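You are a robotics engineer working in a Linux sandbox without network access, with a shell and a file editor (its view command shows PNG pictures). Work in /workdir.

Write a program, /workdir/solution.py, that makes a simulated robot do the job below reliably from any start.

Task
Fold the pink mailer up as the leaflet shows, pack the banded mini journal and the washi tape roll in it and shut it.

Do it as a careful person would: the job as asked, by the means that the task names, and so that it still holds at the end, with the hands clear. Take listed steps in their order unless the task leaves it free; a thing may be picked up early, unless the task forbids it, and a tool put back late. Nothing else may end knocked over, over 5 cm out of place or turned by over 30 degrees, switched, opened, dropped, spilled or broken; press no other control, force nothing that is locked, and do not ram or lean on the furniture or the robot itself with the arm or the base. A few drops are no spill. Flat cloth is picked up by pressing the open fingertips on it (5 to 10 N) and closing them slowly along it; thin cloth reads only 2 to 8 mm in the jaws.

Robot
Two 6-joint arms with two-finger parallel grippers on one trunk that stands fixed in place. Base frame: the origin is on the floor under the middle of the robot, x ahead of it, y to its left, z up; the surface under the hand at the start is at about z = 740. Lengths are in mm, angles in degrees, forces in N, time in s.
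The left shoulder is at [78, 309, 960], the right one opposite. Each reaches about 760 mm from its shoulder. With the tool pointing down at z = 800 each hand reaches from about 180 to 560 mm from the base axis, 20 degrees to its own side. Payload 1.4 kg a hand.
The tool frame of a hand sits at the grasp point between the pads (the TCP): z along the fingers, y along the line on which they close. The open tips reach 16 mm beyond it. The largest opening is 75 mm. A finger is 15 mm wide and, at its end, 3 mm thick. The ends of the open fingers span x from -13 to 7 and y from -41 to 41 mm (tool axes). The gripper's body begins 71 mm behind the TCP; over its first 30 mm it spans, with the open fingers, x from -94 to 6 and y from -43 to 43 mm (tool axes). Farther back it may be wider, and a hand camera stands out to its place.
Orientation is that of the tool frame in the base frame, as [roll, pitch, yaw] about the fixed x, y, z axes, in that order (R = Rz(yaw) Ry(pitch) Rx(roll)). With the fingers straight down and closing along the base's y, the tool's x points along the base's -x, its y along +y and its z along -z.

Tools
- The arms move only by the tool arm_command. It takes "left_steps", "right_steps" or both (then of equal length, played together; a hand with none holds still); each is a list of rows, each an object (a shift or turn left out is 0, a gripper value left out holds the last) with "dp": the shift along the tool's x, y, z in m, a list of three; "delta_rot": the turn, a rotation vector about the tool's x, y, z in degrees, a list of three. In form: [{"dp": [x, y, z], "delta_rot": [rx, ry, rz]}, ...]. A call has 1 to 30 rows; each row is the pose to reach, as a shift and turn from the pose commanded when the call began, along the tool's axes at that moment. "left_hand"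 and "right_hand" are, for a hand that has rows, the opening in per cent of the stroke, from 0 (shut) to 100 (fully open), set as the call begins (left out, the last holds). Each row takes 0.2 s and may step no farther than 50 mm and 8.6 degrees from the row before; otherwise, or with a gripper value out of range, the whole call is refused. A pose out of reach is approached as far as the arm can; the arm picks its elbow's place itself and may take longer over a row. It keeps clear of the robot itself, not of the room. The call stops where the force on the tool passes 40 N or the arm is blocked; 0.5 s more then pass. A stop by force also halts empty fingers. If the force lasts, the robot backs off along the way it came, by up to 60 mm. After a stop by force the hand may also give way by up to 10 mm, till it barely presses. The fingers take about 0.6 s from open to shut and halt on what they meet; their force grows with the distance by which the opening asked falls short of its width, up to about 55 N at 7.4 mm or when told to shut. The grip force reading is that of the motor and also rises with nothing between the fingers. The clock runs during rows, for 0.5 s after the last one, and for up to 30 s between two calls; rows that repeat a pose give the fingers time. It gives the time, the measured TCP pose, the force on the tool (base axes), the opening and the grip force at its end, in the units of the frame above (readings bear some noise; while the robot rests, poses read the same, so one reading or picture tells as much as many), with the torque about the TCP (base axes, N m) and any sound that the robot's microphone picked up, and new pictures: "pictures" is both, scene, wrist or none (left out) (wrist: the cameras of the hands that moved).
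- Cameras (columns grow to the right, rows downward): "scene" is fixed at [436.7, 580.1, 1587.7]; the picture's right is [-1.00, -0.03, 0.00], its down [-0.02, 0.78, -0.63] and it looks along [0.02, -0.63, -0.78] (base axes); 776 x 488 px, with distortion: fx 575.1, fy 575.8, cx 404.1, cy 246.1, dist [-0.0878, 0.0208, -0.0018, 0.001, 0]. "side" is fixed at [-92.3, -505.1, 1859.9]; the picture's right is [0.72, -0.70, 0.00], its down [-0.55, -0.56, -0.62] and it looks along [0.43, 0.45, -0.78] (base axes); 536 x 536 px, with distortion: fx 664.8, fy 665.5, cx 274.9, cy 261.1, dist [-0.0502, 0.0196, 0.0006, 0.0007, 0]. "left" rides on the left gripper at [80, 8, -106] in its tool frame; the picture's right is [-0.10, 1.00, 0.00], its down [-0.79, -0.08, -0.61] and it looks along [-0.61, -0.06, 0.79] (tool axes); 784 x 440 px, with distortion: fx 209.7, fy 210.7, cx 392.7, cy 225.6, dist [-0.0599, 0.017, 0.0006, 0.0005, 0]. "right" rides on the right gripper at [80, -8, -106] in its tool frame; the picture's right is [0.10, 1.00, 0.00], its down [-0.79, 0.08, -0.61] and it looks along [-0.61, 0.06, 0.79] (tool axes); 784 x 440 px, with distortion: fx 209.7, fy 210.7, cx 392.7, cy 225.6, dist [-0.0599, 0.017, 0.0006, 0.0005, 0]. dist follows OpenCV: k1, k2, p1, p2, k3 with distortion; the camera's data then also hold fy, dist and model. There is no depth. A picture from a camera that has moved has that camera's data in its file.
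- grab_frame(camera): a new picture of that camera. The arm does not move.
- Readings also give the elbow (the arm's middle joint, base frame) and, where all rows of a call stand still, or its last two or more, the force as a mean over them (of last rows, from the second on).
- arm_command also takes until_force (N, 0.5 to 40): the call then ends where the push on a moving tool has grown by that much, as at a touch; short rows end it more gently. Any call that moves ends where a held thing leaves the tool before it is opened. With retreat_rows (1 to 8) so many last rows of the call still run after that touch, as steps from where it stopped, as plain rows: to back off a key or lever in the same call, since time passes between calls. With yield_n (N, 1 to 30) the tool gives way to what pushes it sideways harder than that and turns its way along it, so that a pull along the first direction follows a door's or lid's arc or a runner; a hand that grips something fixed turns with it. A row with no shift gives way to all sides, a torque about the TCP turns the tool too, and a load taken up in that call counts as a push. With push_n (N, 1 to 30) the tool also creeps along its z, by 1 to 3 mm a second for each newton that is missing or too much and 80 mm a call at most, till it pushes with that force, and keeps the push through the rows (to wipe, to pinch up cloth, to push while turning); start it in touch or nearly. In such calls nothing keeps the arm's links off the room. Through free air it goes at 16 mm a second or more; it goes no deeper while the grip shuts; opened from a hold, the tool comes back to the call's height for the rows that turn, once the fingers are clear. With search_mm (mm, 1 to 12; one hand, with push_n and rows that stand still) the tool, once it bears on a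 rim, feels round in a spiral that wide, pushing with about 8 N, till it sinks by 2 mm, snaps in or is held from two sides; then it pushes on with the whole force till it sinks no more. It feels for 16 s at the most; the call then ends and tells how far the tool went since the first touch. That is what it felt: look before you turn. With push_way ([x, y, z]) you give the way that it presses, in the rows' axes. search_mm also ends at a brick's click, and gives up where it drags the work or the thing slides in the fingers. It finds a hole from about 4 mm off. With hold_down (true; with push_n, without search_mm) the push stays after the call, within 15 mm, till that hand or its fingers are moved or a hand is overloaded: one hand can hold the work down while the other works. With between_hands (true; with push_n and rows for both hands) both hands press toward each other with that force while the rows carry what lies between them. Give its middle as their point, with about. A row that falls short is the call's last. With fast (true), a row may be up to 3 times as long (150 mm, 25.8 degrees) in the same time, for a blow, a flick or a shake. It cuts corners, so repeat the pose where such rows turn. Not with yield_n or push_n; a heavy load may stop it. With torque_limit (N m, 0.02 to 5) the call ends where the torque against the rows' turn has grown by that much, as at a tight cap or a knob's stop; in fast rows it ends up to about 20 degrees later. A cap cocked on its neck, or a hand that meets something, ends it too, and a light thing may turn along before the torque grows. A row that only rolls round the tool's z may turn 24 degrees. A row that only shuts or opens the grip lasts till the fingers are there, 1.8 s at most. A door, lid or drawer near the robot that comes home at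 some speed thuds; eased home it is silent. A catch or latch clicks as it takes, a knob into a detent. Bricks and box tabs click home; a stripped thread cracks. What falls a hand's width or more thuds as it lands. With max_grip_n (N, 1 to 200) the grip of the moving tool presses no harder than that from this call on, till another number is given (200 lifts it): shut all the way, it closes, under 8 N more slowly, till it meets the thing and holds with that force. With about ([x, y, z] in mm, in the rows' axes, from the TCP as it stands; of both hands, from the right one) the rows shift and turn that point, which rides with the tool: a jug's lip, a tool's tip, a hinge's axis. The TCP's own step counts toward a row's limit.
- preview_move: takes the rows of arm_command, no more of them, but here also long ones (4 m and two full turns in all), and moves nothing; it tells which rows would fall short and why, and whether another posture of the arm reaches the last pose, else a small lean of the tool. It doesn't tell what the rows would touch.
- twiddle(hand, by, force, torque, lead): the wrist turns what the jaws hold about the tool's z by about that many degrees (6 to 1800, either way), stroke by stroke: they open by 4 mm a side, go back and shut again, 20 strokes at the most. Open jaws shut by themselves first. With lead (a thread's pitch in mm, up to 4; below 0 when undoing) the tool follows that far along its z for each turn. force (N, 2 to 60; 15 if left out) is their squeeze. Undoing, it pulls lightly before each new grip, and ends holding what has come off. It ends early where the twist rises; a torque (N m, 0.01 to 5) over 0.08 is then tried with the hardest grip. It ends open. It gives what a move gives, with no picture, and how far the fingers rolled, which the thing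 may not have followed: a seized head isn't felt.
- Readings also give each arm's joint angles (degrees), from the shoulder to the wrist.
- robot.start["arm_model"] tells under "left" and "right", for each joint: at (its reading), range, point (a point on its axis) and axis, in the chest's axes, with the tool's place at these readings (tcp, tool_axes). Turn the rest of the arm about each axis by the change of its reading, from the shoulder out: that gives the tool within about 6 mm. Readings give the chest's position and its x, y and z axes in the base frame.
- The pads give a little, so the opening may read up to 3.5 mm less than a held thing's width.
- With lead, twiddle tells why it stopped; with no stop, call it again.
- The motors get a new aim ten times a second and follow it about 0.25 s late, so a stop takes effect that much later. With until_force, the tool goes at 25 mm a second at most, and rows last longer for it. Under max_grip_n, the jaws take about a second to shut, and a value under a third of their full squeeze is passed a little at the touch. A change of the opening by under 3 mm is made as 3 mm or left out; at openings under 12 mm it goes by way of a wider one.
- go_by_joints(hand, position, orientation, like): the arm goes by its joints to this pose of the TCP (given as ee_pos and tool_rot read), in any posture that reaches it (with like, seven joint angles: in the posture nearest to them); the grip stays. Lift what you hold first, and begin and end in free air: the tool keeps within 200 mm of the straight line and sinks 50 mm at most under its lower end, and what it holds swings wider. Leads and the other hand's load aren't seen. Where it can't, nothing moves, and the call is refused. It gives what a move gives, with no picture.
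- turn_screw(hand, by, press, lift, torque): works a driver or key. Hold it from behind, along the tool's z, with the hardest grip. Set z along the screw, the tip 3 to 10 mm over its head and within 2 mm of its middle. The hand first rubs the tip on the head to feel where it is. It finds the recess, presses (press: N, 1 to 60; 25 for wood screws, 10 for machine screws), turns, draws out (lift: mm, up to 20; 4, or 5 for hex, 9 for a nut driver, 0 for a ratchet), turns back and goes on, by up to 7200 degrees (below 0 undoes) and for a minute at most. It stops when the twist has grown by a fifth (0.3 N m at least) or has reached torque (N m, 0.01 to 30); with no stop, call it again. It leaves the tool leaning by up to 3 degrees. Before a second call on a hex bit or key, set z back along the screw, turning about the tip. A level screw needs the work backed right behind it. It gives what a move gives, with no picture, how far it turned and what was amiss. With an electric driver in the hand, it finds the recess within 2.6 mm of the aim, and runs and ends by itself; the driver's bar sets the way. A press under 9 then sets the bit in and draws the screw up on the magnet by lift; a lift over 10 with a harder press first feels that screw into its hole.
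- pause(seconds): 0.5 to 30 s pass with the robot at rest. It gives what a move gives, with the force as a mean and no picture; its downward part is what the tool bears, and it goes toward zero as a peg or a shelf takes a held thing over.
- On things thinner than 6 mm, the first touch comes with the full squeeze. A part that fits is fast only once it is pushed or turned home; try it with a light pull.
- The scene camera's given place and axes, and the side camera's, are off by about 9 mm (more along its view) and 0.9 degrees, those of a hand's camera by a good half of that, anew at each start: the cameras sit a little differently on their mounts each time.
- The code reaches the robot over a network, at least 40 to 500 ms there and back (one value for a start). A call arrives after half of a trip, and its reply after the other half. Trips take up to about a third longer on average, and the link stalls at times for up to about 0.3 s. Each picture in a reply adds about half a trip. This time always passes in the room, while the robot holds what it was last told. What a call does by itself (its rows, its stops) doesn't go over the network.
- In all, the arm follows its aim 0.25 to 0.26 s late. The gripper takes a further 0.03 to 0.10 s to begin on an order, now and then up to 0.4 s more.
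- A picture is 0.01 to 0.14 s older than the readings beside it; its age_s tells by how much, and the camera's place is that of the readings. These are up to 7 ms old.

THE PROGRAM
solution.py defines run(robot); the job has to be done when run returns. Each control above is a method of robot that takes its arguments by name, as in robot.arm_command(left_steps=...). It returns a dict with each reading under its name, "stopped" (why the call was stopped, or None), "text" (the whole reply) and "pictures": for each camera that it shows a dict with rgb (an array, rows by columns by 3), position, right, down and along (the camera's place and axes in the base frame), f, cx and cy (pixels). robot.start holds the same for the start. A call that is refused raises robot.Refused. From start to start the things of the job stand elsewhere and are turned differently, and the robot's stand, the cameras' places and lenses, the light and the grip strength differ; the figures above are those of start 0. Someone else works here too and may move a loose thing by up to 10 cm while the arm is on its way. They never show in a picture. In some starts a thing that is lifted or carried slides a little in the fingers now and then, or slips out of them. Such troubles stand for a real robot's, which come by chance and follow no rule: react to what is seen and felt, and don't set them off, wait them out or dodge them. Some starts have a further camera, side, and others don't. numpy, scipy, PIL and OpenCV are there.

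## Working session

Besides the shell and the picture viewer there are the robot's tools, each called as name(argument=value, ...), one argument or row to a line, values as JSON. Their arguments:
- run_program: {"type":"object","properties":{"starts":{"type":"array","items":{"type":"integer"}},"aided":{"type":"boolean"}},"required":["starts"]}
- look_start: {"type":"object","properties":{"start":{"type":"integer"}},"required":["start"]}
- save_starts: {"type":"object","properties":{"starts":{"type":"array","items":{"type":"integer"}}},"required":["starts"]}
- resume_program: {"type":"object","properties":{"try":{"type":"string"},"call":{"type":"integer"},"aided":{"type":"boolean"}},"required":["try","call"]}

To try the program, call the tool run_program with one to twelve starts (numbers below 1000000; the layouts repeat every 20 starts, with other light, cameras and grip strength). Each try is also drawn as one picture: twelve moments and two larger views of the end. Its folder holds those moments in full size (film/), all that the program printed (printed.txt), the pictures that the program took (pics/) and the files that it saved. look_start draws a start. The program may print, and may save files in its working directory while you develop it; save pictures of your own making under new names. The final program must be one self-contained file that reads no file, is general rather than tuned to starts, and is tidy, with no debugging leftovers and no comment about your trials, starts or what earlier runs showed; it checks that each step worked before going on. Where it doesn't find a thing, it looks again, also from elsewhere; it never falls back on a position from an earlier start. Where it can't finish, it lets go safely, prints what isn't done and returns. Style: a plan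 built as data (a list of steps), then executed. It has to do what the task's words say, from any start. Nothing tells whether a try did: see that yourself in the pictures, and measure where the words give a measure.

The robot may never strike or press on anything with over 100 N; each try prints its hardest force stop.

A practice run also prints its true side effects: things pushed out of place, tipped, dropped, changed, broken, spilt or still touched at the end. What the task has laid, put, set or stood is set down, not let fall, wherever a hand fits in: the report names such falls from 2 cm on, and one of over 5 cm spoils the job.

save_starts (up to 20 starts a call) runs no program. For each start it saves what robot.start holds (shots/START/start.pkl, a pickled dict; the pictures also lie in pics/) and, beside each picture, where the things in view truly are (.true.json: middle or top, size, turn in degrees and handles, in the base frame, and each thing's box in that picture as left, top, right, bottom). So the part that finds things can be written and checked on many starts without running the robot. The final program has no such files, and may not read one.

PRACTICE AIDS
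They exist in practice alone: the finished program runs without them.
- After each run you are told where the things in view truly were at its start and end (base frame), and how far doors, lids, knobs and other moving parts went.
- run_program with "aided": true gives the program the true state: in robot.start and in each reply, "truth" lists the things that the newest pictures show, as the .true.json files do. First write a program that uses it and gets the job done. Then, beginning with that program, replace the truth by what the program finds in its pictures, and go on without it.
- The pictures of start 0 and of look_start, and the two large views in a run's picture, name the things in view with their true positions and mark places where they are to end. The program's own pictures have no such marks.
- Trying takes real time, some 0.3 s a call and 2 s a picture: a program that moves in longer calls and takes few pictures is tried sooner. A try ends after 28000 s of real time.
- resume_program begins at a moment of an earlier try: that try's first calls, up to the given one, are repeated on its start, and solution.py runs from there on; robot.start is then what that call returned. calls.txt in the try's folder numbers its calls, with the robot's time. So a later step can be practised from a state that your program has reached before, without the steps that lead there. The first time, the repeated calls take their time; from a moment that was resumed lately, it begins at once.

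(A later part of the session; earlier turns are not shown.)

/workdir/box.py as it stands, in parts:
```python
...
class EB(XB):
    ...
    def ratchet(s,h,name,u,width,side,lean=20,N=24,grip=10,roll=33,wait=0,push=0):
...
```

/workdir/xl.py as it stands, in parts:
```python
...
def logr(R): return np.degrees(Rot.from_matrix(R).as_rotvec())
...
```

```bash
cd /workdir; mkdir -p src
cat > src/a_core.py <<'EOF'
import cv2
import numpy as np
from scipy.spatial import cKDTree
from scipy.spatial.transform import Rotation

TABLE = 740.0
HANDS = ('left', 'right')
SIDE = {'left': -1, 'right': 1}


class Trouble(Exception):
    """A step did not go as it should."""


# ---------------------------------------------------------------- frames

def rot(x=0.0, y=0.0, z=0.0):
    """Rigid motion that turns by a rotation vector in degrees."""
    T = np.eye(4)
    T[:3, :3] = cv2.Rodrigues(np.radians([x, y, z]))[0]
    return T


def shift(x=0.0, y=0.0, z=0.0):
    T = np.eye(4)
    T[:3, 3] = x, y, z
    return T


def turn_of(T):
    return np.degrees(Rotation.from_matrix(T[..., :3, :3]).as_rotvec())


def nudged(T, step):
    """T shifted by step[:3] and turned about its own origin by step[3:], both along the outer axes."""
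    return shift(*(T[:3, 3] + step[:3])) @ rot(*step[3:]) @ shift(*-T[:3, 3]) @ T


def gap(A, B):
    """The step that nudges A onto B."""
    return np.r_[B[:3, 3] - A[:3, 3], turn_of(B[:3, :3] @ A[:3, :3].T)]


def apply(T, points):
    return np.asarray(points, float) @ T[:3, :3].T + T[:3, 3]


def on_table(x, y, yaw):
    return shift(x, y, TABLE) @ rot(z=yaw)


def place_of(T):
    return np.array([T[0, 3], T[1, 3], np.degrees(np.arctan2(T[1, 0], T[0, 0]))])


def sin(degrees):
    return np.sin(np.radians(degrees))


def cos(degrees):
    return np.cos(np.radians(degrees))


inv = np.linalg.inv


# ---------------------------------------------------------------- the arms

DOWN = np.diag([-1.0, 1, -1, 1])
JOINT_LOW = np.array([-148, -88, 2, -88, 2, -118.0])
JOINT_HIGH = np.array([173, 118, 175, 88, 178, 118.0])
JOINT_REST = np.array([0, 0, 90, 90, 90, 0.0])
STIFFNESS = np.array([80, 80, 80, 10, 10, 10.0]) * 1000
PIVOTS = np.array([[60, 0, 919.1], [80, 0, 960], [80, 0, 1224], [325, 0, 1284], [325, 0, 1210], [325, 0, 1210]])
TCP_AT_REST = np.array([281, 0, 1043.7])
WRIST = np.array([-44, 0, -166.3])
TIP = np.array([7.0, 0, 16])
BEAM = np.array([[-100, -400, 805], [160, 400, 890]])
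STROKE = 75.0


def forward(hand, q):
    """Tool pose at joint angles q, with each joint's pivot and axis."""
    s = -SIDE[hand]
    axes = np.array([[0, 0, -s], [0, 1, 0], [0, 1, 0], [0, 1, 0], [s, 0, 0], [0, 0, s]], float)
    T, pivots, turned = np.eye(4), [], []
    for pivot, axis, angle in zip(PIVOTS + [0, 300 * s, 0], axes, q - JOINT_REST):
        pivots.append(apply(T, pivot))
        turned.append(T[:3, :3] @ axis)
        T = T @ shift(*pivot) @ rot(*axis * angle) @ shift(*-pivot)
    return T @ shift(*TCP_AT_REST + [0, 300 * s, 0]) @ DOWN, np.array(pivots), np.array(turned)


def inverse(hand, T):
    """Joint angles for tool poses T, and the reach that the arm has to spare there."""
    s = -SIDE[hand]
    R = T[..., :3, :3]
    wrist = T[..., :3, 3] + R @ WRIST - [60, 300 * s, 960]
    swing = np.arctan2(wrist[..., 1], wrist[..., 0])
    c, n = np.cos(swing)[..., None], np.sin(swing)[..., None]
    Q = R @ DOWN[:3, :3]
    out, across = c * Q[..., 0, :] + n * Q[..., 1, :], c * Q[..., 1, :] - n * Q[..., 0, :]
    pitch = np.arctan2(out[..., 2], Q[..., 2, 2])
    x = np.hypot(wrist[..., 0], wrist[..., 1]) - 20 + 74 * np.sin(pitch)
    z = wrist[..., 2] + 74 * np.cos(pitch)
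    upper, fore, span = 264, np.hypot(245, 60), np.hypot(x, z)
    bend = np.arccos(np.clip((span ** 2 - upper ** 2 - fore ** 2) / (2 * upper * fore), -1, 1))
    shoulder = np.arctan2(x, z) - np.arctan2(fore * np.sin(bend), upper + fore * np.cos(bend))
    elbow = bend + np.arctan2(60, 245)
    q = [-s * swing, shoulder, elbow, pitch - shoulder - elbow + np.pi,
         np.pi / 2 - s * np.arcsin(np.clip(across[..., 2], -1, 1)), s * np.arctan2(across[..., 0], across[..., 1])]
    return np.degrees(np.stack(q, -1)), upper + fore - span


def hand_shape(width):
    """The gripper, its camera and the wrist as balls (x, y, z, radius) in the tool frame."""
    balls = []
    for z, back, thick in ((14, -2, 3), (7, -11, 4), (0, -20, 5), (-11, -35, 8), (-22, -50, 12), (-33, -98, 15), (-48, -98, 20)):
        r = thick / 2
        for x in np.linspace(back + r, 7 - r, 2 + int((7 - back) / 12)):
            balls += [(x, s * (width / 2 + r), z - r + 2, r) for s in (-1, 1)]
    balls += [(x, y, -86, 16) for x in np.linspace(-80, -8, 4) for y in np.linspace(-29, 29, 4)]
    balls += [(x, 0, -120, 8) for x in (5, 20, 35, 50, 65)]
    return np.array(balls + [(86, 0, -118, 19), (-44, 0, -125, 34), (-44, 0, -166, 42)])


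def arm_shape(hand, q, width):
    T, pivots, axes = forward(hand, q)
    balls = hand_shape(width)
    balls[:, :3] = apply(T, balls[:, :3])
    motor = [np.r_[pivots[4] + axes[4] * -SIDE[hand] * k, 36] for k in (35, 65)]
    forearm = [np.r_[pivots[3] + (pivots[2] - pivots[3]) * k, 40] for k in np.linspace(0, 1, 6)]
    return np.vstack([balls, motor, forearm])


def off_beam(points):
    return np.linalg.norm(np.maximum(0, np.maximum(BEAM[0] - points, points - BEAM[1])), axis=-1)


def leeway(hand, poses):
    """How easily an arm takes all these poses, in degrees or the like; below zero it can't."""
    poses = np.asarray(poses)
    q, spare = inverse(hand, poses)
    balls = hand_shape(40)[-25:]
    points = np.einsum('...ij,kj->...ki', poses[..., :3, :3], balls[:, :3]) + poses[..., None, :3, 3]
    return min((q - JOINT_LOW).min(), (JOINT_HIGH - q).min(), spare.min() / 2, (off_beam(points) - balls[:, 3]).min() / 3)


class Arm:
    """What is known of one arm: its calibration, its last command and its last readings."""

    def __init__(self, hand, reply):
        self.hand = hand
        self.zero = np.zeros(6)
        self.eye = np.eye(4)
        self.lag = np.zeros(6)
        self.read(reply)
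        self.forget()
        self.command[:3, :3] = DOWN[:3, :3]

    def read(self, reply):
        self.reading = shift(*reply[self.hand + '_ee_pos'])
        self.reading[:3, :3] = Rotation.from_euler('xyz', reply[self.hand + '_tool_rot'], degrees=True).as_matrix()
        self.q = inverse(self.hand, self.reading)[0]
        self.width = reply[self.hand + '_width']
        self.force = np.array(reply[self.hand + '_contact_force'])
        self.torque = np.array(reply[self.hand + '_torque']) * 1000

    def forget(self):
        """Take the place where the arm stands as its command."""
        self.command, self.aim, self.push = self.reading.copy(), self.pose, np.zeros(6)

    @property
    def pose(self):
        return forward(self.hand, self.q + self.zero)[0]

    def order(self, aim, push):
        """The command under which the soft joints hold the tool at aim while it exerts the wrench push."""
        q = inverse(self.hand, aim)[0]
        _, pivots, axes = forward(self.hand, q)
        torques = np.sum(axes * (np.cross(aim[:3, 3] - pivots, push[:3]) + push[3:]), 1)
        q = q + np.degrees(torques / STIFFNESS) - self.zero + self.lag
        return forward(self.hand, np.clip(q, JOINT_LOW, JOINT_HIGH))[0]


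def pushing(T, force, at=TIP):
    """A waypoint where the tool exerts force (base axes) at its point at."""
    force = np.asarray(force, float)
    return T, np.r_[force, np.cross(T[:3, :3] @ at, force)]


class Rig:
    """Moves the two arms in true base coordinates."""

    def __init__(self, robot):
        self.robot = robot
        self.reply = robot.start
        self.arms = {hand: Arm(hand, robot.start) for hand in HANDS}

    def __getitem__(self, hand):
        return self.arms[hand]

    def take(self, reply):
        self.reply = reply
        for arm in self.arms.values():
            arm.read(reply)

    def wait(self, seconds):
        self.take(self.robot.pause(seconds=seconds))

    def rows(self, hand, waypoints, speed, spin):
        arm = self[hand]
        aim, push, command, rows = arm.aim, arm.push, arm.command, []
        for point in waypoints:
            goal, wrench = point if isinstance(point, tuple) else (point, np.zeros(6))
            step, end = gap(aim, goal), arm.order(goal, wrench)
            pace = gap(command, end)
            count = max(np.linalg.norm(step[:3]) / (0.2 * speed), np.linalg.norm(step[3:]) / (0.2 * spin),
                        np.linalg.norm(pace[:3]) / min(40, 8 + 0.2 * speed), np.linalg.norm(pace[3:]) / 7, 1)
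            slack = gap(arm.order(aim, push), command)
            for k in np.linspace(0, 1, int(np.ceil(count)) + 1)[1:]:
                T, w = nudged(aim, step * k), push + (wrench - push) * k
                rows.append((nudged(arm.order(T, w), slack * (1 - k)), T, w))
            aim, push, command = goal, wrench, end
        return rows

    def move(self, paths, speed=100, spin=30, dwell=0, width=None, **options):
        """Follow waypoints {hand: [pose or pushing(...)]} in straight lines; True if nothing stopped the arms."""
        rows = {hand: self.rows(hand, path, speed, spin) for hand, path in paths.items()}
        count = max(map(len, rows.values()))
        for hand, part in rows.items():
            rows[hand] = part + part[-1:] * (count + dwell - len(part))
            if width is not None:
                options[hand + '_hand'] = float(np.clip(width / STROKE * 100, 0, 100))
        for first in range(0, count + dwell, 30):
            for hand, part in rows.items():
                steps = [inv(self[hand].command) @ row[0] for row in part[first:first + 30]]
                options[hand + '_steps'] = [{'dp': (D[:3, 3] / 1000).tolist(), 'delta_rot': turn_of(D).tolist()} for D in steps]
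            self.take(self.robot.arm_command(**options))
            for hand, part in rows.items():
                self[hand].command, self[hand].aim, self[hand].push = part[first:first + 30][-1]
            if self.reply['stopped'] or 'out of reach' in self.reply['text']:
                for hand in rows:
                    self[hand].forget()
                return False
        return True

    def learn_lag(self, hand):
        arm = self[hand]
        miss = inverse(hand, arm.aim)[0] - arm.zero - arm.q
        arm.lag = np.clip(arm.lag + 0.8 * miss, -5, 5)
        return np.linalg.norm(apply(arm.pose, TIP) - apply(arm.aim, TIP))

    def settle(self, hand, within=1.5):
        """In free air, bring the fingertips to where they are aimed."""
        for _ in range(3):
            if self.learn_lag(hand) < within:
                break
            self.move({hand: [self[hand].aim]})

    def clearance(self, hand, path, things):
        """The least room that the arm has at each of the joint angles in path."""
        other = self['left' if hand == 'right' else 'right']
        far = arm_shape(other.hand, other.q + other.zero, other.width)
        tree, room = cKDTree(things), []
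        for q in path:
            balls = arm_shape(hand, q, self[hand].width)
            at, radius = balls[:, :3], balls[:, 3]
            between = np.linalg.norm(at[:, None] - far[:, :3], axis=2) - far[:, 3] - 15
            nearest = np.min([tree.query(at)[0], at[:, 2] - TABLE - 12, off_beam(at), between.min(1)], 0)
            room.append((nearest - radius).min())
        return np.array(room)

    def route(self, hand, goal, things):
        """Joint angles along a way to goal that keeps clear of things, the beam and the other arm."""
        start = self[hand].aim
        ends = [inverse(hand, T)[0] for T in (start, goal)]
        wanted = min(15, self.clearance(hand, ends, things).min() - 1)
        out = -SIDE[hand]
        detours = [(0, 0, 0), (0, 0, 35), (0, 50 * out, 35), (0, 0, 80), (0, 90 * out, 60), (30, 0, 140), (-50, 60 * out, 120),
                   (20, 140 * out, 120), (0, 60 * out, 220)]
        choices = sorted(((a, b) for a in detours for b in detours), key=lambda c: np.abs(c).sum())
        best = None
        for a, b in choices:
            vias = [shift(*a) @ start, shift(*b) @ goal]
            if any(leeway(hand, [T]) < 0 for T, d in zip(vias, (a, b)) if any(d)):
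                continue
            knots = [ends[0]] + [inverse(hand, T)[0] for T in vias] + [ends[1]]
            path = [q for p, r in zip(knots, knots[1:]) for q in np.linspace(p, r, 1 + int(np.ceil(np.abs(r - p).max() / 4)))[1:]]
            path = path or ends[1:]
            room = self.clearance(hand, path, things).min()
            if best is None or room > best[0]:
                best = room, path
            if room >= wanted:
                break
        return best[1]

    def travel(self, goals, things, width=None):
        """Take the hands through free air to the poses {hand: pose}."""
        paths = {}
        for hand, goal in goals.items():
            if leeway(hand, [goal]) < -4:
                raise Trouble('the %s hand cannot reach its place' % hand)
            path = [forward(hand, q)[0] for q in self.route(hand, goal, things)]
            paths[hand], last = [], self[hand].aim
            for T, following in zip(path, path[1:] + [None]):
                step = None if following is None else gap(last, following)
                if step is None or np.linalg.norm(step[:3]) > 38 or np.linalg.norm(step[3:]) > 7:
                    paths[hand].append(T)
                    last = T
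        if not self.move(paths, speed=200, spin=36, width=width):
            raise Trouble('an arm was stopped on its way')
        for hand in goals:
            self.learn_lag(hand)
EOF
cat > src/b_model.py <<'EOF'


# ---------------------------------------------------------------- the mailer
# Its frame: origin in the middle of the floor, x to the right, y toward the lid.
# A panel's frame: x along its crease, y away from it, z out of its inner face.

CARD = 2.1


def crease(x, y, heading):
    return shift(x, y) @ rot(z=heading - 90)


def mirrored(half):
    return half + [(-x, y) for x, y in half[::-1]]


def panel_table():
    """name: (parent, crease in the parent's frame, outline)"""
    ear = [(3.5, 0), (3.5, 45), (6.5, 48), (39.5, 48), (54.5, 22), (56, 0)]
    wing = [(3.5, 0), (6.5, 13), (16.5, 28), (32.5, 41), (45.5, 49.5), (75.5, 49.5), (92.5, 0)]
    table = {
        'floor': (None, shift(z=CARD / 2), mirrored([(88.3, -51.5), (88.3, 51.5)])),
        'front': ('floor', crease(0, -51.5, -90), mirrored([(85, 0), (85, 57.5), (10, 57.5), (7, 50.5), (2, 47.7)])),
        'back': ('floor', crease(0, 51.5, 90), mirrored([(85, 0), (85, 58)])),
        'lid': ('back', crease(0, 58, 90), mirrored([(77, 0), (77, 100)])),
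        'flap': ('lid', crease(0, 100, 90), mirrored([(73, 0), (73, 31.5), (70.3, 41.5), (63, 48.8), (53, 51.5)]))}
    for side, s in SIDE.items():
        out = 90 - 90 * s
        table.update({
            side + ' front ear': ('front', crease(-85 * s, 0, 180 - out), [(s * x, y) for x, y in ear]),
            side + ' back ear': ('back', crease(85 * s, 0, out), [(-s * x, y) for x, y in ear]),
            side + ' wing': ('lid', crease(77 * s, 0, out), [(-s * x, y) for x, y in wing]),
            side + ' outer': ('floor', crease(88.3 * s, 0, out), mirrored([(53, 0), (53, 57.9)])),
            side + ' top': (side + ' outer', crease(0, 57.9, 90), mirrored([(49, 0), (49, 6.9)])),
            side + ' inner': (side + ' top', crease(0, 6.9, 90), mirrored([(49, 0), (45.5, 56.9), (8.5, 56.9), (8.5, 59.9)]))})
    return table


PANELS = panel_table()
CREASES = [name for name in PANELS if name != 'floor']


def dots_on(outline, step=7):
    outline = np.array(outline, np.float32)
    grid = np.mgrid[-90:91:step, -52:101:step].reshape(2, -1).T
    inside = [p for p in grid if cv2.pointPolygonTest(outline, (float(p[0]), float(p[1])), False) > 0]
    rim = [p for a, b in zip(outline, np.roll(outline, 1, 0)) for p in np.linspace(a, b, 2 + int(np.linalg.norm(b - a) / step))]
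    dots = np.array(inside + rim)
    return np.c_[dots, np.zeros(len(dots))]


DOTS = {name: dots_on(outline) for name, (_, _, outline) in PANELS.items()}


class Mailer:
    """Where the mailer lies and how far each crease is folded."""

    def __init__(self, frame, angles=None):
        self.frame = frame
        self.angles = dict(angles or dict.fromkeys(CREASES, 0.0))

    def hinge(self, name):
        """The frame that a panel would have with its own crease flat."""
        parent, place, _ = PANELS[name]
        return (self.frame if parent is None else self.panel(parent)) @ place

    def panel(self, name):
        return self.hinge(name) @ rot(x=self.angles.get(name, 0))

    def dots(self):
        return np.vstack([apply(self.panel(name), DOTS[name]) for name in PANELS])


def upright(angle, lean, camera):
    """Tool turn in a crease's frame: the fingers lie in the plane at angle about the crease, the wrist
    leans toward the camera's side by lean, and that side is +x or -x."""
    T = np.eye(4)
    T[:3, 2] = -camera * sin(lean), -cos(lean), 0
    T[:3, 0] = camera * cos(lean), -sin(lean), 0
    T[:3, 1] = np.cross(T[:3, 2], T[:3, 0])
    return rot(x=angle) @ T


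def tip_at(point, turn, across=0.0):
    """Tool pose with a fingertip, across off the tool's middle, at point."""
    return shift(*point) @ turn @ shift(*-(TIP + [0, across, 0]))


def polar(along, radius, angle):
    return np.array([along, radius * cos(angle), radius * sin(angle)])
EOF
cat > src/dev.py <<'EOF'


# ---------------------------------------------------------------- development only
import pickle, os
np.set_printoptions(precision=1, suppress=True, linewidth=200)
OFF0={'left':np.array([-1.11,1.81,-2.35,3.59,-.2,-.48]),'right':np.array([-.45,.94,-.58,1.54,.99,-.12])}
def things(r):
    t=r.get('truth')
    if isinstance(t,dict): t=t.get('things',t)
    return {x['name']:x for x in t or []}
def tname(n):
    return 'pink mailer '+{'front':'front wall','back':'back wall','lid':'lid','flap':'tuck flap'}.get(n,n.replace('wing','lid wing').replace('outer','outer wall').replace('inner','inner wall').replace('top','wall top'))
def short(n): return ''.join(w[0] for w in n.split()) if ' ' in n else n[:2]
class Spy:
    """counts calls, logs replies"""
    Refused=Exception
    def __init__(s,robot,n=0): s.r=robot; s.n=n; s.start=robot.start; s.log=[]; s.Refused=robot.Refused
    def __getattr__(s,k):
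        def f(**a):
            r=getattr(s.r,k)(**a); s.n+=1; s.log.append((s.n,k,r))
            if r.get('stopped'): print(s.n,'STOP',r['stopped'][:70])
            for l in r['text'].split('\n'):
                if 'out of reach' in l or 'sound' in l or 'heard' in l: print(s.n,'!!',l[:150])
            return r
        return f
class DevJob(Job):
    def __init__(s,robot,state=None):
        Job.__init__(s,Spy(robot))
        if state:
            d=pickle.load(open('/workdir/runs/%s/st_%d.pkl'%state,'rb')); s.rig.robot.n=state[1]
            for h in HANDS: s.rig[h].__dict__.update(d[h])
            s.box=Mailer(d['frame'],d['angles']); s.__dict__.update(d['more'])
        else:
            t=things(robot.start)['pink mailer']; s.box=Mailer(on_table(*t['centre'][:2],t['yaw']))
            for h in HANDS: s.rig[h].zero=OFF0[h]; s.rig[h].aim=s.rig[h].pose
    def mark(s,tag=''):
        n=s.rig.robot.n; d={h:s.rig[h].__dict__ for h in HANDS}
        d.update(frame=s.box.frame,angles=s.box.angles,more={k:v for k,v in s.__dict__.items() if k not in ('rig','box')})
        pickle.dump(d,open('st_%d.pkl'%n,'wb')); print('MARK',n,tag)
    def peek(s,tag='',hand=None,cam='scene',update=False):
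        r=s.rig.robot.grab_frame(camera=cam); t=things(r); o=[]
        for n in CREASES:
            if tname(n) in t:
                a=t[tname(n)]['now']
                if abs(a-s.box.angles[n])>=1.5 or (update and abs(a)>=2): o.append('%s=%.0f'%(short(n),a))
                if update: s.box.angles[n]=a
        if 'pink mailer' in t:
            m=t['pink mailer']; mid=np.array(m['centre'][:2]); F=on_table(*mid,m['yaw']); d=place_of(inv(s.box.frame)@F)
            if np.abs(d).max()>=1.5 or m['tilt']>1: o.append('moved %s'%d+(' tilt %s'%m['tilt'] if m['tilt']>1 else ''))
            if update: s.box.frame=F
        if hand:
            a=s.rig[hand]; R=s.box.frame[:3,:3].T
            o.append('| err %s F %s w %.1f'%(R@(apply(a.pose,TIP)-apply(a.aim,TIP)),R@a.force,a.width))
        print(s.rig.robot.n,tag,' '.join(o))
    def look(s,*a,**k): s.peek('look',update=True)
    def dump(s): pickle.dump(s.rig.robot.log,open('log.pkl','wb'))
EOF
cat > mk.sh <<'EOF'
#!/bin/sh
cd /workdir; cat src/a_core.py src/b_model.py src/d_skills.py src/dev.py $1 > solution.py; python3 -c "import solution"
EOF
chmod +x mk.sh
```

```text
(no output)
```

```bash
cd /workdir; cat > src/d_skills.py <<'EOF'


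# ---------------------------------------------------------------- handling the card

def back_off(T, distance):
    return T @ shift(z=-distance)


def down(force):
    return np.array([0, 0, -force])


class Job:
    def __init__(self, robot):
        self.rig = Rig(robot)
        self.box = None

    def reach(self, hand, pose, width=None):
        self.rig.travel({hand: pose}, self.box.dots(), width)

    def go(self, hand, *waypoints, **options):
        return self.rig.move({hand: list(waypoints)}, **options)

    def view_pose(self, hand):
        s = SIDE[hand]
        return self.box.frame @ tip_at((190 * s, -20, 150), rot(z=0) @ rot(y=10 * s) @ rot(z=90) @ DOWN)

    def park(self, *hands):
        for hand in hands:
            self.reach(hand, self.view_pose(hand))

    def load_share(self, hand):
        """Where the table bears on the open fingers: +1 on the one at +y, -1 on the other."""
        arm = self.rig[hand]
        R = arm.pose[:3, :3]
        moment = arm.torque - np.cross(R @ TIP, arm.force)
        return moment @ np.cross(R[:, 1], [0, 0, 1]) / max(arm.force[2], 5) / (arm.width / 2)

    def pry(self, hand, name, along, radius, camera, lean=20, roll=24, press=26, grip=7.5):
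        """Lift a flat panel: one fingertip stands on the card behind the crease, the other pinches the edge, the hand rolls."""
        C = Mailer(self.box.frame).hinge(name)
        edge = apply(inv(C) @ self.box.panel(name), [along, radius, 0])
        width = min(74, edge[1] + 18)
        foot = edge[1] + 4.5 - width

        def stand(angle, opening, height=0, force=0):
            T = C @ tip_at((along, foot, CARD / 2 + height), upright(90 + angle, lean, camera), camera * opening / 2)
            return pushing(T, down(force), TIP + [0, camera * opening / 2, 0])

        def load(angle):
            return press * (1 - 0.012 * max(0, angle - 12))

        angle = -2
        self.reach(hand, stand(angle, width, edge[2] + 30)[0], width)
        self.go(hand, stand(angle, width, edge[2] + 9), speed=50)
        self.rig.settle(hand, 1)
        self.go(hand, stand(angle, width, -2), stand(angle, width, 0, press), speed=14)
        for _ in range(6):
            share = camera * self.load_share(hand)
            print('  share %.2f' % share, end='')  #dev
            if -0.1 < share < (0.6 if edge[2] < 5 else 2):
                break
            angle += 0.8 * np.clip(0.25 - share, -1, 1)
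            self.go(hand, stand(angle, width, 0, press))
        self.go(hand, stand(angle, width - 5, 0, press), width=0, max_grip_n=grip, dwell=8)
        self.peek('pinched', hand)  #dev
        held = self.rig[hand].width
        if held > 40:
            self.go(hand, *[stand(a, held, 0, load(a)) for a in np.linspace(angle, roll, 5)[1:]], spin=15)
            self.peek('rolled', hand)  #dev
            held = self.rig[hand].width
            self.go(hand, stand(roll / 2, held, 0, load(0) * 0.8), spin=20)
        self.go(hand, stand(roll / 2, held, 0, 3), stand(roll / 2, held, 3), stand(roll / 3, held, 25),
                width=min(STROKE, held + 14), speed=40)

    def bite(self, hand, name, along, radius, camera, lean, angle, depth=20):
        """Close the jaws on the edge of a raised panel, with the fingers at angle about its crease."""
        C = Mailer(self.box.frame).hinge(name) if name.endswith('inner') else self.box.hinge(name)
        panel = inv(C) @ self.box.panel(name)
        edge = apply(panel, [along, radius, 0])
        skew = max(0, angle - np.degrees(np.arctan2(panel[2, 1], panel[1, 1])))
        up, normal = polar(0, 1, angle), polar(0, 1, angle + 90)
        depth = min(depth, (edge[2] - 1 - 8 * normal[2]) / up[2])
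        locked = depth * sin(skew) / cos(skew) + 3 / cos(skew)
        T = C @ tip_at(edge - up * depth + normal * (locked / 2 - 1), upright(angle, lean, camera))
        print('  bite depth %.1f skew %.0f locked %.1f' % (depth, skew, locked))  #dev
        self.reach(hand, back_off(T, depth + 35), locked + 18)
        self.go(hand, back_off(T, depth + 10), speed=60)
        self.rig.settle(hand)
        self.go(hand, T, speed=20)
        self.peek('in', hand)  #dev
        self.go(hand, T, width=0, max_grip_n=200, dwell=4)
        self.peek('bitten', hand)  #dev
        return C

    def swing(self, hand, C, by, press=5):
        """Turn what the hand holds about the crease with frame C."""
        T = self.rig[hand].aim
        self.go(hand, *[pushing(C @ rot(x=a) @ inv(C) @ T, down(press)) for a in np.linspace(0, by, 2 + int(abs(by) / 10))], spin=20)
        self.peek('swung %d' % by, hand)  #dev

    def let_go(self, hand, width=30, distance=40):
        T = self.rig[hand].aim
        self.go(hand, T, T, back_off(T, distance), width=width, speed=60)

    def carry(self, hand, place):
        """Slide the mailer, which the hand holds, to place (x, y, yaw)."""
        grasp = inv(self.box.frame) @ self.rig[hand].aim
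        way = np.linspace(place_of(self.box.frame), place, 6)[1:]
        self.go(hand, *[on_table(*p) @ grasp for p in way], speed=70, spin=20)
        self.box.frame = on_table(*place)
EOF
cat > e10.py <<'EOF'
def run(robot):
    j=DevJob(robot)
    j.park('right')
    for k in range(3):
        j.pry('left','left inner',-25,56.9,-1,roll=40,press=16,grip=5)
        j.look(); j.mark()
        if j.box.angles['left inner']+j.box.angles['left top']>10: break
    j.bite('left','left inner',-25,56.9,-1,15,52)
    j.carry('left',(290,180,-85)); j.peek('carried','left')
    j.let_go('left'); j.look(); j.mark()
    j.dump()
EOF
./mk.sh e10.py; cat > t2.py <<'EOF'
from solution import *
import pickle
st=pickle.load(open('shots/0/start.pkl','rb'))
class R: start=st
r=Rig(R); print(r['left'].q, st['left_joint angles'], np.abs(forward('left',r['left'].q)[0]-r['left'].reading).max())
j=Job(R); j.box=Mailer(on_table(390,70,-108)); import time
for h in HANDS: print(leeway(h,[j.view_pose(h)]),inverse(h,j.view_pose(h)), j.view_pose(h))
t=time.time(); p=j.rig.route('right',j.view_pose('right'),j.box.dots()); print(len(p),time.time()-t)
print(Mailer(np.eye(4)).hinge('left inner')@upright(90,20,-1))
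for n in PANELS: print(n, apply(Mailer(np.eye(4)).panel(n),np.c_[PANELS[n][2],np.zeros(len(PANELS[n][2]))])[[1,3],:2].round().tolist())
EOF
python3 t2.py
```

```text
[-25.4   5.7  93.1  80.9  90.9 -25.4] [-25.4, 5.7, 0.0, 93.1, 80.9, 90.9, -25.4] 6.821210263296962e-13
15.119717374993613 (array([  3.8,  37.6,  72. ,  72.9,  80.3, -14.4]), np.float64(65.11804695378743)) [[ -1.    0.3  -0.1 437.2]
 [  0.3   0.9  -0.2 257.4]
 [ -0.   -0.2  -1.  905.8]
 [  0.    0.    0.    1. ]]
36.14152542476132 (array([ 27.2,  12.5, 108.5,  51.9,  83. ,  45.6]), np.float64(166.55104802235127)) [[  -1.     0.3    0.1  318.1]
 [   0.3    0.9    0.2 -109.3]
 [   0.     0.2   -1.   905.8]
 [   0.     0.     0.     1. ]]
9 0.010402202606201172
[[  -0.    -1.     0.  -153.1]
 [  -0.9    0.     0.3    0. ]
 [  -0.3   -0.    -0.9    1.1]
 [   0.     0.     0.     1. ]]
floor [[88.0, 52.0], [-88.0, -52.0]]
front [[-85.0, -109.0], [-7.0, -102.0]]
back [[85.0, 110.0], [-85.0, 52.0]]
lid [[77.0, 210.0], [-77.0, 110.0]]
flap [[73.0, 241.0], [63.0, 258.0]]
left front ear [[-130.0, -55.0], [-133.0, -91.0]]
left back ear [[-130.0, 55.0], [-133.0, 91.0]]
left wing [[-90.0, 116.0], [-118.0, 142.0]]
left outer [[-146.0, 53.0], [-88.0, -53.0]]
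left top [[-153.0, 49.0], [-146.0, -49.0]]
left inner [[-210.0, 46.0], [-213.0, 9.0]]
right front ear [[130.0, -55.0], [133.0, -91.0]]
right back ear [[130.0, 55.0], [133.0, 91.0]]
right wing [[90.0, 116.0], [118.0, 142.0]]
right outer [[146.0, -53.0], [88.0, 53.0]]
right top [[153.0, -49.0], [146.0, 49.0]]
right inner [[210.0, -45.0], [213.0, -8.0]]
```

run_program(
  starts=[0],
  aided=true,
)

```text
start 0: the program ran to its end; ended at 89 s after 52 calls; force stops 0; side effects: none; picture: runs/028_start0/film.png
truly, at the start (base frame, mm): pink mailer middle [390.0, 70.0, 741.0], turned -108.0 degrees; banded mini journal middle [508.0, -229.0, 752.0], turned -5.0 degrees; pink mailer inside top [394.0, 69.0, 743.0], turned -108.0 degrees; washi tape roll middle [495.0, -323.0, 752.0], turned 171.0 degrees; order board middle [503.0, -269.0, 742.0], turned -9.0 degrees; pink mailer right inner wall middle [333.0, -102.0, 741.0], turned to -0.0 degrees (shut 90.0, open 0.0); pink mailer right wall top middle [343.0, -72.0, 741.0], turned to -0.0 degrees (shut 90.0, open 0.0); pink mailer right back ear middle [431.0, -57.0, 741.0], turned to 0.0 degrees (shut 90.0, open 0.0); pink mailer right outer wall middle [353.0, -42.0, 741.0], turned to -0.0 degrees (shut 90.0, open 0.0); pink mailer right lid wing middle [511.0, -73.0, 741.0], turned to 0.0 degrees (shut 90.0, open 0.0); pink mailer right front ear middle [281.0, -7.0, 741.0], turned to -0.0 degrees (shut 90.0, open 0.0); pink mailer left front ear middle [349.0, 197.0, 741.0], turned to -0.0 degrees (shut 90.0, open 0.0); pink mailer back wall middle [467.0, 45.0, 741.0], turned to -0.0 degrees (shut 90.0, open 0.0); pink mailer left inner wall middle [447.0, 242.0, 741.0], turned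 to -0.0 degrees (shut 90.0, open 0.0); pink mailer lid middle [542.0, 20.0, 741.0], turned to -0.0 degrees (shut 90.0, open 0.0); pink mailer left wall top middle [437.0, 212.0, 741.0], turned to -0.0 degrees (shut 90.0, open 0.0)
truly, at the end (base frame, mm): pink mailer middle [385.0, 46.0, 742.0], turned -106.0 degrees; banded mini journal middle [508.0, -229.0, 752.0], turned -5.0 degrees; pink mailer inside top [389.0, 45.0, 743.0], turned -106.0 degrees; washi tape roll middle [495.0, -323.0, 752.0], turned 171.0 degrees; pink mailer right inner wall middle [335.0, -128.0, 742.0], turned to 0.0 degrees (shut 90.0, open 0.0); pink mailer right wall top middle [343.0, -98.0, 742.0], turned to 0.0 degrees (shut 90.0, open 0.0); pink mailer right outer wall middle [352.0, -67.0, 742.0], turned to 0.1 degrees (shut 90.0, open 0.0); pink mailer right front ear middle [279.0, -35.0, 742.0], turned to 0.1 degrees (shut 90.0, open 0.0); pink mailer left front ear middle [339.0, 171.0, 742.0], turned to 0.2 degrees (shut 90.0, open 0.0); pink mailer left inner wall middle [435.0, 220.0, 743.0], turned to 0.5 degrees (shut 90.0, open 0.0); pink mailer right back ear middle [431.0, -79.0, 742.0], turned to 0.2 degrees (shut 90.0, open 0.0); pink mailer left wall top middle [427.0, 190.0, 742.0], turned to 2.7 degrees (shut 90.0, open 0.0); pink mailer left outer wall middle [418.0, 159.0, 742.0], turned to -0.3 degrees (shut 90.0, open 0.0); pink mailer front wall middle [308.0, 68.0, 742.0], turned to 0.1 degrees (shut 90.0, open 0.0); pink mailer right lid wing middle [511.0, -93.0, 742.0], turned to 0.2 degrees (shut 90.0, open 0.0); pink mailer back wall middle [463.0, 23.0, 742.0], turned to -0.0 degrees (shut 90.0, open 0.0)
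truly, parts that move: pink mailer right inner wall turns from 90 (shut) to 0 (open) degrees: -0 at the start, -0 to -0 on the way, 0 at the end; pink mailer right wall top turns from 90 (shut) to 0 (open) degrees: -0 at the start, -0 to -0 on the way, 0 at the end; pink mailer right back ear turns from 90 (shut) to 0 (open) degrees: 0 at the start, 0 to 0.2 on the way, 0.2 at the end; pink mailer right outer wall turns from 90 (shut) to 0 (open) degrees: -0 at the start, -0 to 0.1 on the way, 0.1 at the end; pink mailer right lid wing turns from 90 (shut) to 0 (open) degrees: 0 at the start, 0 to 0.2 on the way, 0.2 at the end; pink mailer right front ear turns from 90 (shut) to 0 (open) degrees: -0 at the start, -0 to 0.1 on the way, 0.1 at the end; pink mailer left front ear turns from 90 (shut) to 0 (open) degrees: -0 at the start, -0 to 0.2 on the way, 0.2 at the end; pink mailer back wall turns from 90 (shut) to 0 (open) degrees: -0 at the start, -0.1 to -0 on the way, -0 at the end
  share 0.469 pinched | err [-2.6 -2.7 -3.7] F [ 0.1 -0.1 15.1] w 73.1
11 rolled moved [-2.9 -0.9 -1. ] | err [  7.9  -2.  -11.9] F [2.1 0.9 9.3] w 40.3
14 look moved [7.3 0.3 1. ]
MARK 14 
  share -0.0622 pinched | err [-4.3 -3.3 -3.7] F [-0.8  1.  14.2] w 69.3
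24 rolled | err [  4.1  -3.7 -11.1] F [-0.1  1.2  7.3] w 40.6
27 look lt=2 moved [8.9 1.7 1. ]
MARK 27 
  share 0.4135 pinched | err [-3.3 -2.5 -3.8] F [-0.5  1.3 14.2] w 69.0
37 rolled | err [  5.5  -3.2 -11.3] F [1.7 1.8 7.3] w 39.1
40 look lt=3 moved [ 8.2  0.3 -0. ]
MARK 40 
  bite depth -3.9 skew 49 locked 0.1
46 in | err [-1.   0.6  1.9] F [-1.2  0.2  0.6] w 17.4
48 bitten | err [-0.5 -0.2  1. ] F [ 0.6 -0.2 -0.3] w 0.0
49 !! left hand out of reach, approached as far as the arm can: row 16 (row 16: the arm would meet the robot's body; short by 12.0 mm and 1.0 degrees)
50 carried moved [141.8  83.  -21. ] | err [0. 0. 0.] F [-1.   0.9 -0.9] w 0.0
51 !! left hand out of reach, approached as far as the arm can: row 3 (row 3: the arm would meet the robot's body; short by 4.0 mm and 0.0 degrees)
52 look lt=3 moved [141.8  83.  -21. ]
MARK 52
```

```bash
cd /workdir; cat > t3.py <<'EOF'
from feas2 import *
import glob
O=[]
for f in sorted(glob.glob('runs/0[0-2]*/log.pkl')):
    if f>'runs/028': break
    L=pickle.load(open(f,'rb'))
    for a,b in zip(L,L[1:]):
        for h in ('left','right'):
            r=b[2]
            if h+'_ee_pos' not in r: continue
            Tm=pose(r[h+'_ee_pos'],Rot.from_euler('xyz',r[h+'_tool_rot'],degrees=True).as_matrix()); C=b[1][h]
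            d=np.linalg.norm(C[:3,3]-Tm[:3,3]); an=np.linalg.norm(logr(C[:3,:3]@Tm[:3,:3].T))
            if np.abs(b[1][h]-a[1][h]).max()<1e-3: continue
            if r.get('stopped'):
                if 'blocked' in r['stopped']: print('BLOCK',f[5:8],b[0],h,'%.0f mm %.1f deg'%(d,an),r['stopped'][:30])
            elif d>24 and 'reach' not in r['text']: O.append((round(d),round(an,1),f[5:8],b[0],np.round(r[h+'_contact_force'])))
for o in sorted(O,key=lambda o:-o[0])[:22]: print(o)
EOF
python3 t3.py; cat e5.py | cut -c1-220
```

```text
BLOCK 020 back a33 left 118 mm 23.5 deg stopped in row 12 (left hand):
BLOCK 023 back a40 left 137 mm 28.5 deg stopped in row 12 (left hand):
BLOCK 023 back a42 left 129 mm 25.6 deg stopped in row 12 (left hand):
BLOCK 026 back a33 left 125 mm 25.0 deg stopped in row 6 (left hand): 
BLOCK 026 back a36 left 109 mm 21.5 deg stopped in row 6 (left hand): 
(110, np.float64(19.0), '014', 'hold', array([ 0., -0., 22.]))
(107, np.float64(11.0), '008', 'Y-104 z22 [0, 2, 2]', array([-0., -0.,  0.]))
(106, np.float64(11.3), '008', 'Y-108 z12 [0, 4, 2]', array([ 1., -2., -1.]))
(105, np.float64(11.8), '008', 'Y-110 z0 [0, 6, 2]', array([-0., -1., -1.]))
(105, np.float64(19.5), '023', 'back a24', array([ 2., -1., 21.]))
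(104, np.float64(11.4), '008', 'Y-110 z5 [0, 5, 2]', array([ 1.,  0., -0.]))
(100, np.float64(20.2), '025', 'back a10', array([ 7.,  3., 23.]))
(99, np.float64(20.0), '025', 'back a10', array([ 6.,  1., 20.]))
(99, np.float64(18.9), '026', 'back a20', array([ 4., -1., 17.]))
(95, np.float64(18.1), '018', 'back a18', array([-1.,  2., 34.]))
(95, np.float64(17.8), '023', 'back a22', array([ 2., -1., 23.]))
(94, np.float64(15.6), '010', 'hold', array([-2., -1., 14.]))
(92, np.float64(15.3), '010', 'a32', array([-4.,  3., -1.]))
(91, np.float64(16.7), '010', 'a16', array([-10.,   3.,   0.]))
(90, np.float64(16.3), '010', 'a24', array([-4.,  1., -1.]))
(87, np.float64(19.0), '025', '', array([ 5., -4., 14.]))
(85, np.float64(15.3), '012', 'a40', array([-19.,   9.,  29.]))
(85, np.float64(16.4), '013', 'down', array([ 3., -2., 21.]))
(85, np.float64(16.6), '013', 'down', array([ 5., -3., 19.]))
(85, np.float64(18.9), '025', '', array([ 3., -3., 15.]))
(85, np.float64(16.0), '026', 'back a20', array([ 8., -1., 13.]))
(84, np.float64(15.9), '012', 'down', array([ 5., -4., 20.]))
def run(robot):
    b=XB(robot)
    R0=ori(-90,(25,180))
    def t(a,w,dz=0,YA=-40):   # finger A (+y) on the base
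        R=rv([-a,0,0])@R0; return tip([-25,YA,3+dz],R,w/2,x=6)
    b.ty['left']=36; N=24
    b.mv(left=t(-3,74,60),left_hand=100,quiet=True)
    for cyc in range(3):
        b.mv(left=t(-3,74,10),fix=1,quiet=True,left_hand=100)
        b.mv(left=[t(-3,74,-2),(t(-3,74),[0,0,-N])],tag='down',step=3)
        b.mv(left=(t(-3,64),[0,0,-N]),tag='close',left_hand=0,max_grip_n=12,hold=8,pictures='wrist')
        for a in (20,36):
            w=b.last['left_width']
            b.mv(left=(t(a,w),[0,0,-N]),tag='a%d'%a,pictures='wrist',step=5,astep=3); print('    tq',b.M[:3,:3].T@b.last['left_torque']*100)
        if b.last['left_width']<10: break
        b.mv(left=(t(20,w),[0,0,-N]),step=8,astep=4,quiet=True)
        b.mv(left=[(t(10,74),[0,0,-8]),t(0,74,10)],tag='open',left_hand=100,step=8,astep=4,pictures='both')
        b.M=mailer_T(things(b.last)['pink mailer'])
    b.save()
```

```bash
cd /workdir
cat >> src/d_skills.py <<'EOF'

    def hold_pose(self, hand, x, y, height=0):
        s = SIDE[hand]
        return self.box.frame @ tip_at((x, y, CARD + height), rot(z=45 * s) @ rot(x=35) @ rot(z=90) @ DOWN)

    def hold(self, hand, x, y, force=20):
        """Pin the mailer down with the shut fingers."""
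        self.reach(hand, self.hold_pose(hand, x, y, 75), 0)
        self.go(hand, self.hold_pose(hand, x, y, 10), speed=70)
        self.rig.settle(hand, 2)
        self.go(hand, self.hold_pose(hand, x, y, -2), pushing(self.hold_pose(hand, x, y), down(force)), speed=14)
        self.peek('hold', hand)  #dev

    def unhold(self, hand):
        T = self.rig[hand].aim
        self.go(hand, shift(z=3) @ T, shift(z=75) @ T, speed=70)

    def lift(self, hand, name, along, radius, camera, angles, lean=0, stiffness=350, thrust=8, width=45):
        """Raise a flat panel: one pad bears against its edge and carries it round the crease."""
        C = Mailer(self.box.frame).hinge(name) @ shift(y=-3.5 * name.endswith('inner'))
        radius += 3.5 * name.endswith('inner')
        pad = TIP - [0, camera * width / 2, 0]

        def finger(point, force=(0, 0, 0)):
            return pushing(C @ tip_at(point, upright(83, lean, camera), pad[1]), C[:3, :3] @ force, pad)

        def bearing(angle):
            sunk = np.interp(angle, [40, 80], [2, 14])
            tip = polar(along, radius, angle) - polar(0, sunk, max(angle, 83)) + polar(0, sin(angle), angle - 90)
            spring = stiffness * np.radians(min(angle, 5.5 + 0.45 * angle)) / (radius - sunk * sin(angle))
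            return finger(tip, polar(0, spring, angle + 90) - polar(0, thrust * np.interp(angle, [25, 80], [1, 0.2]), angle))

        self.reach(hand, finger((along, radius + 5, 35))[0], width)
        self.go(hand, finger((along, radius + 5, 8)), speed=50)
        self.rig.settle(hand, 1)
        self.go(hand, finger((along, radius + 5, -3)), finger((along, radius + 5, -1), (0, 0, -3)), speed=14)
        self.peek('landed', hand)  #dev
        self.go(hand, finger((along, radius, -1), (0, -2, -3)), finger((along, radius, -1), (0, -thrust - 1, -2.5)), speed=14)
        self.peek('thrust', hand)  #dev
        last = 0
        for angle in angles:
            self.go(hand, *[bearing(a) for a in np.linspace(last, angle, 2 + int((angle - last) / 8))[1:]], speed=35)
            self.peek('lifted %d' % angle, hand)  #dev
            last = angle
        T = self.rig[hand].aim
        self.go(hand, T, shift(*C[:3, :3] @ (0, 22, 6)) @ T, shift(*C[:3, :3] @ (0, 30, 40)) @ T, speed=60)
EOF
cat > e10.py <<'EOF'
def run(robot):
    j=DevJob(robot)
    j.hold('right',45,-10); j.mark()
    j.lift('left','left inner',25,56.9,-1,(8,20,40,58),stiffness=100)
    j.unhold('right'); j.look(); j.park('right'); j.mark()
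    if j.box.angles['left inner']+j.box.angles['left top']>10:
        j.bite('left','left inner',25,56.9,-1,-8,52)
        j.carry('left',(290,180,-85)); j.peek('carried','left')
        j.let_go('left'); j.look(); j.mark()
    j.dump()
EOF
./mk.sh e10.py
```

```text
(no output)
```

run_program(
  starts=[0],
  aided=true,
)

```text
start 0: the program ran to its end; ended at 38 s after 25 calls; force stops 0; side effects: none; picture: runs/029_start0/film.png
truly, at the start (base frame, mm): pink mailer middle [390.0, 70.0, 741.0], turned -108.0 degrees; banded mini journal middle [508.0, -229.0, 752.0], turned -5.0 degrees; pink mailer inside top [394.0, 69.0, 743.0], turned -108.0 degrees; washi tape roll middle [495.0, -323.0, 752.0], turned 171.0 degrees; order board middle [503.0, -269.0, 742.0], turned -9.0 degrees; pink mailer right inner wall middle [333.0, -102.0, 741.0], turned to -0.0 degrees (shut 90.0, open 0.0); pink mailer right wall top middle [343.0, -72.0, 741.0], turned to -0.0 degrees (shut 90.0, open 0.0); pink mailer right back ear middle [431.0, -57.0, 741.0], turned to 0.0 degrees (shut 90.0, open 0.0); pink mailer right outer wall middle [353.0, -42.0, 741.0], turned to -0.0 degrees (shut 90.0, open 0.0); pink mailer right lid wing middle [511.0, -73.0, 741.0], turned to 0.0 degrees (shut 90.0, open 0.0); pink mailer right front ear middle [281.0, -7.0, 741.0], turned to -0.0 degrees (shut 90.0, open 0.0); pink mailer left front ear middle [349.0, 197.0, 741.0], turned to -0.0 degrees (shut 90.0, open 0.0); pink mailer back wall middle [467.0, 45.0, 741.0], turned to -0.0 degrees (shut 90.0, open 0.0); pink mailer left inner wall middle [447.0, 242.0, 741.0], turned to -0.0 degrees (shut 90.0, open 0.0); pink mailer lid middle [542.0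, 20.0, 741.0], turned to -0.0 degrees (shut 90.0, open 0.0); pink mailer left wall top middle [437.0, 212.0, 741.0], turned to -0.0 degrees (shut 90.0, open 0.0)
truly, at the end (base frame, mm): pink mailer middle [391.0, 70.0, 742.0], turned -109.0 degrees; banded mini journal middle [508.0, -229.0, 752.0], turned -5.0 degrees; pink mailer inside top [395.0, 69.0, 743.0], turned -109.0 degrees; washi tape roll middle [495.0, -323.0, 752.0], turned 171.0 degrees; pink mailer left inner wall middle [448.0, 242.0, 747.0], turned to 3.8 degrees (shut 90.0, open 0.0); pink mailer left wall top middle [438.0, 212.0, 742.0], turned to 5.9 degrees (shut 90.0, open 0.0); pink mailer left outer wall middle [428.0, 181.0, 742.0], turned to 0.0 degrees (shut 90.0, open 0.0); pink mailer left back ear middle [500.0, 147.0, 742.0], turned to 0.0 degrees (shut 90.0, open 0.0); pink mailer right inner wall middle [333.0, -102.0, 742.0], turned to -0.0 degrees (shut 90.0, open 0.0); pink mailer right wall top middle [343.0, -72.0, 742.0], turned to -0.0 degrees (shut 90.0, open 0.0); pink mailer left front ear middle [350.0, 197.0, 742.0], turned to 0.0 degrees (shut 90.0, open 0.0); pink mailer right outer wall middle [354.0, -41.0, 742.0], turned to 0.0 degrees (shut 90.0, open 0.0); pink mailer left lid wing middle [573.0, 112.0, 742.0], turned to -0.0 degrees (shut 90.0, open 0.0); pink mailer right front ear middle [282.0, -7.0, 742.0], turned to 0.0 degrees (shut 90.0, open 0.0); pink mailer right back ear middle [432.0, -57.0, 742.0], turned to 0.0 degrees (shut 90.0, open 0.0); pink mailer back wall middle [467.0, 44.0, 742.0], turned to 0.0 degrees (shut 90.0, open 0.0)
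truly, parts that move: pink mailer right inner wall turns from 90 (shut) to 0 (open) degrees: -0 at the start, -0 to -0 on the way, -0 at the end; pink mailer right wall top turns from 90 (shut) to 0 (open) degrees: -0 at the start, -0 to -0 on the way, -0 at the end; pink mailer right back ear turns from 90 (shut) to 0 (open) degrees: 0 at the start, 0 to 0 on the way, 0 at the end; pink mailer right outer wall turns from 90 (shut) to 0 (open) degrees: -0 at the start, -0 to -0 on the way, 0 at the end; pink mailer right lid wing turns from 90 (shut) to 0 (open) degrees: 0 at the start, 0 to 0 on the way, 0 at the end; pink mailer right front ear turns from 90 (shut) to 0 (open) degrees: -0 at the start, -0 to -0 on the way, 0 at the end; pink mailer left front ear turns from 90 (shut) to 0 (open) degrees: -0 at the start, -0 to -0 on the way, 0 at the end; pink mailer back wall turns from 90 (shut) to 0 (open) degrees: -0 at the start, -0 to -0 on the way, 0 at the end
4 hold | err [ 6.1 -4.5 -6.9] F [-1.7  0.6 18.1] w 0.0
MARK 4 
11 landed | err [ 0.   1.6 -2.9] F [-0.4  2.2  3.2] w 44.9
13 thrust | err [ 3.9  1.  -2.1] F [-9.5  1.3 -1.7] w 45.8
15 lifted 8 | err [ 2.1  1.2 -7.9] F [-7.9  5.5 -1.7] w 45.8
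17 lifted 20 lo=3 lt=4 li=4 | err [ 0.2  1.3 -8. ] F [-8.2  3.2 -1.3] w 45.5
19 lifted 40 lo=3 lt=12 li=12 | err [ -5.6   1.4 -10.4] F [-6.1 -2.   0.3] w 45.5
21 lifted 58 lt=23 li=18 | err [-12.1   2.5  -7. ] F [-5.5  2.5  1.1] w 45.5
24 look lt=6 li=4
MARK 25
```

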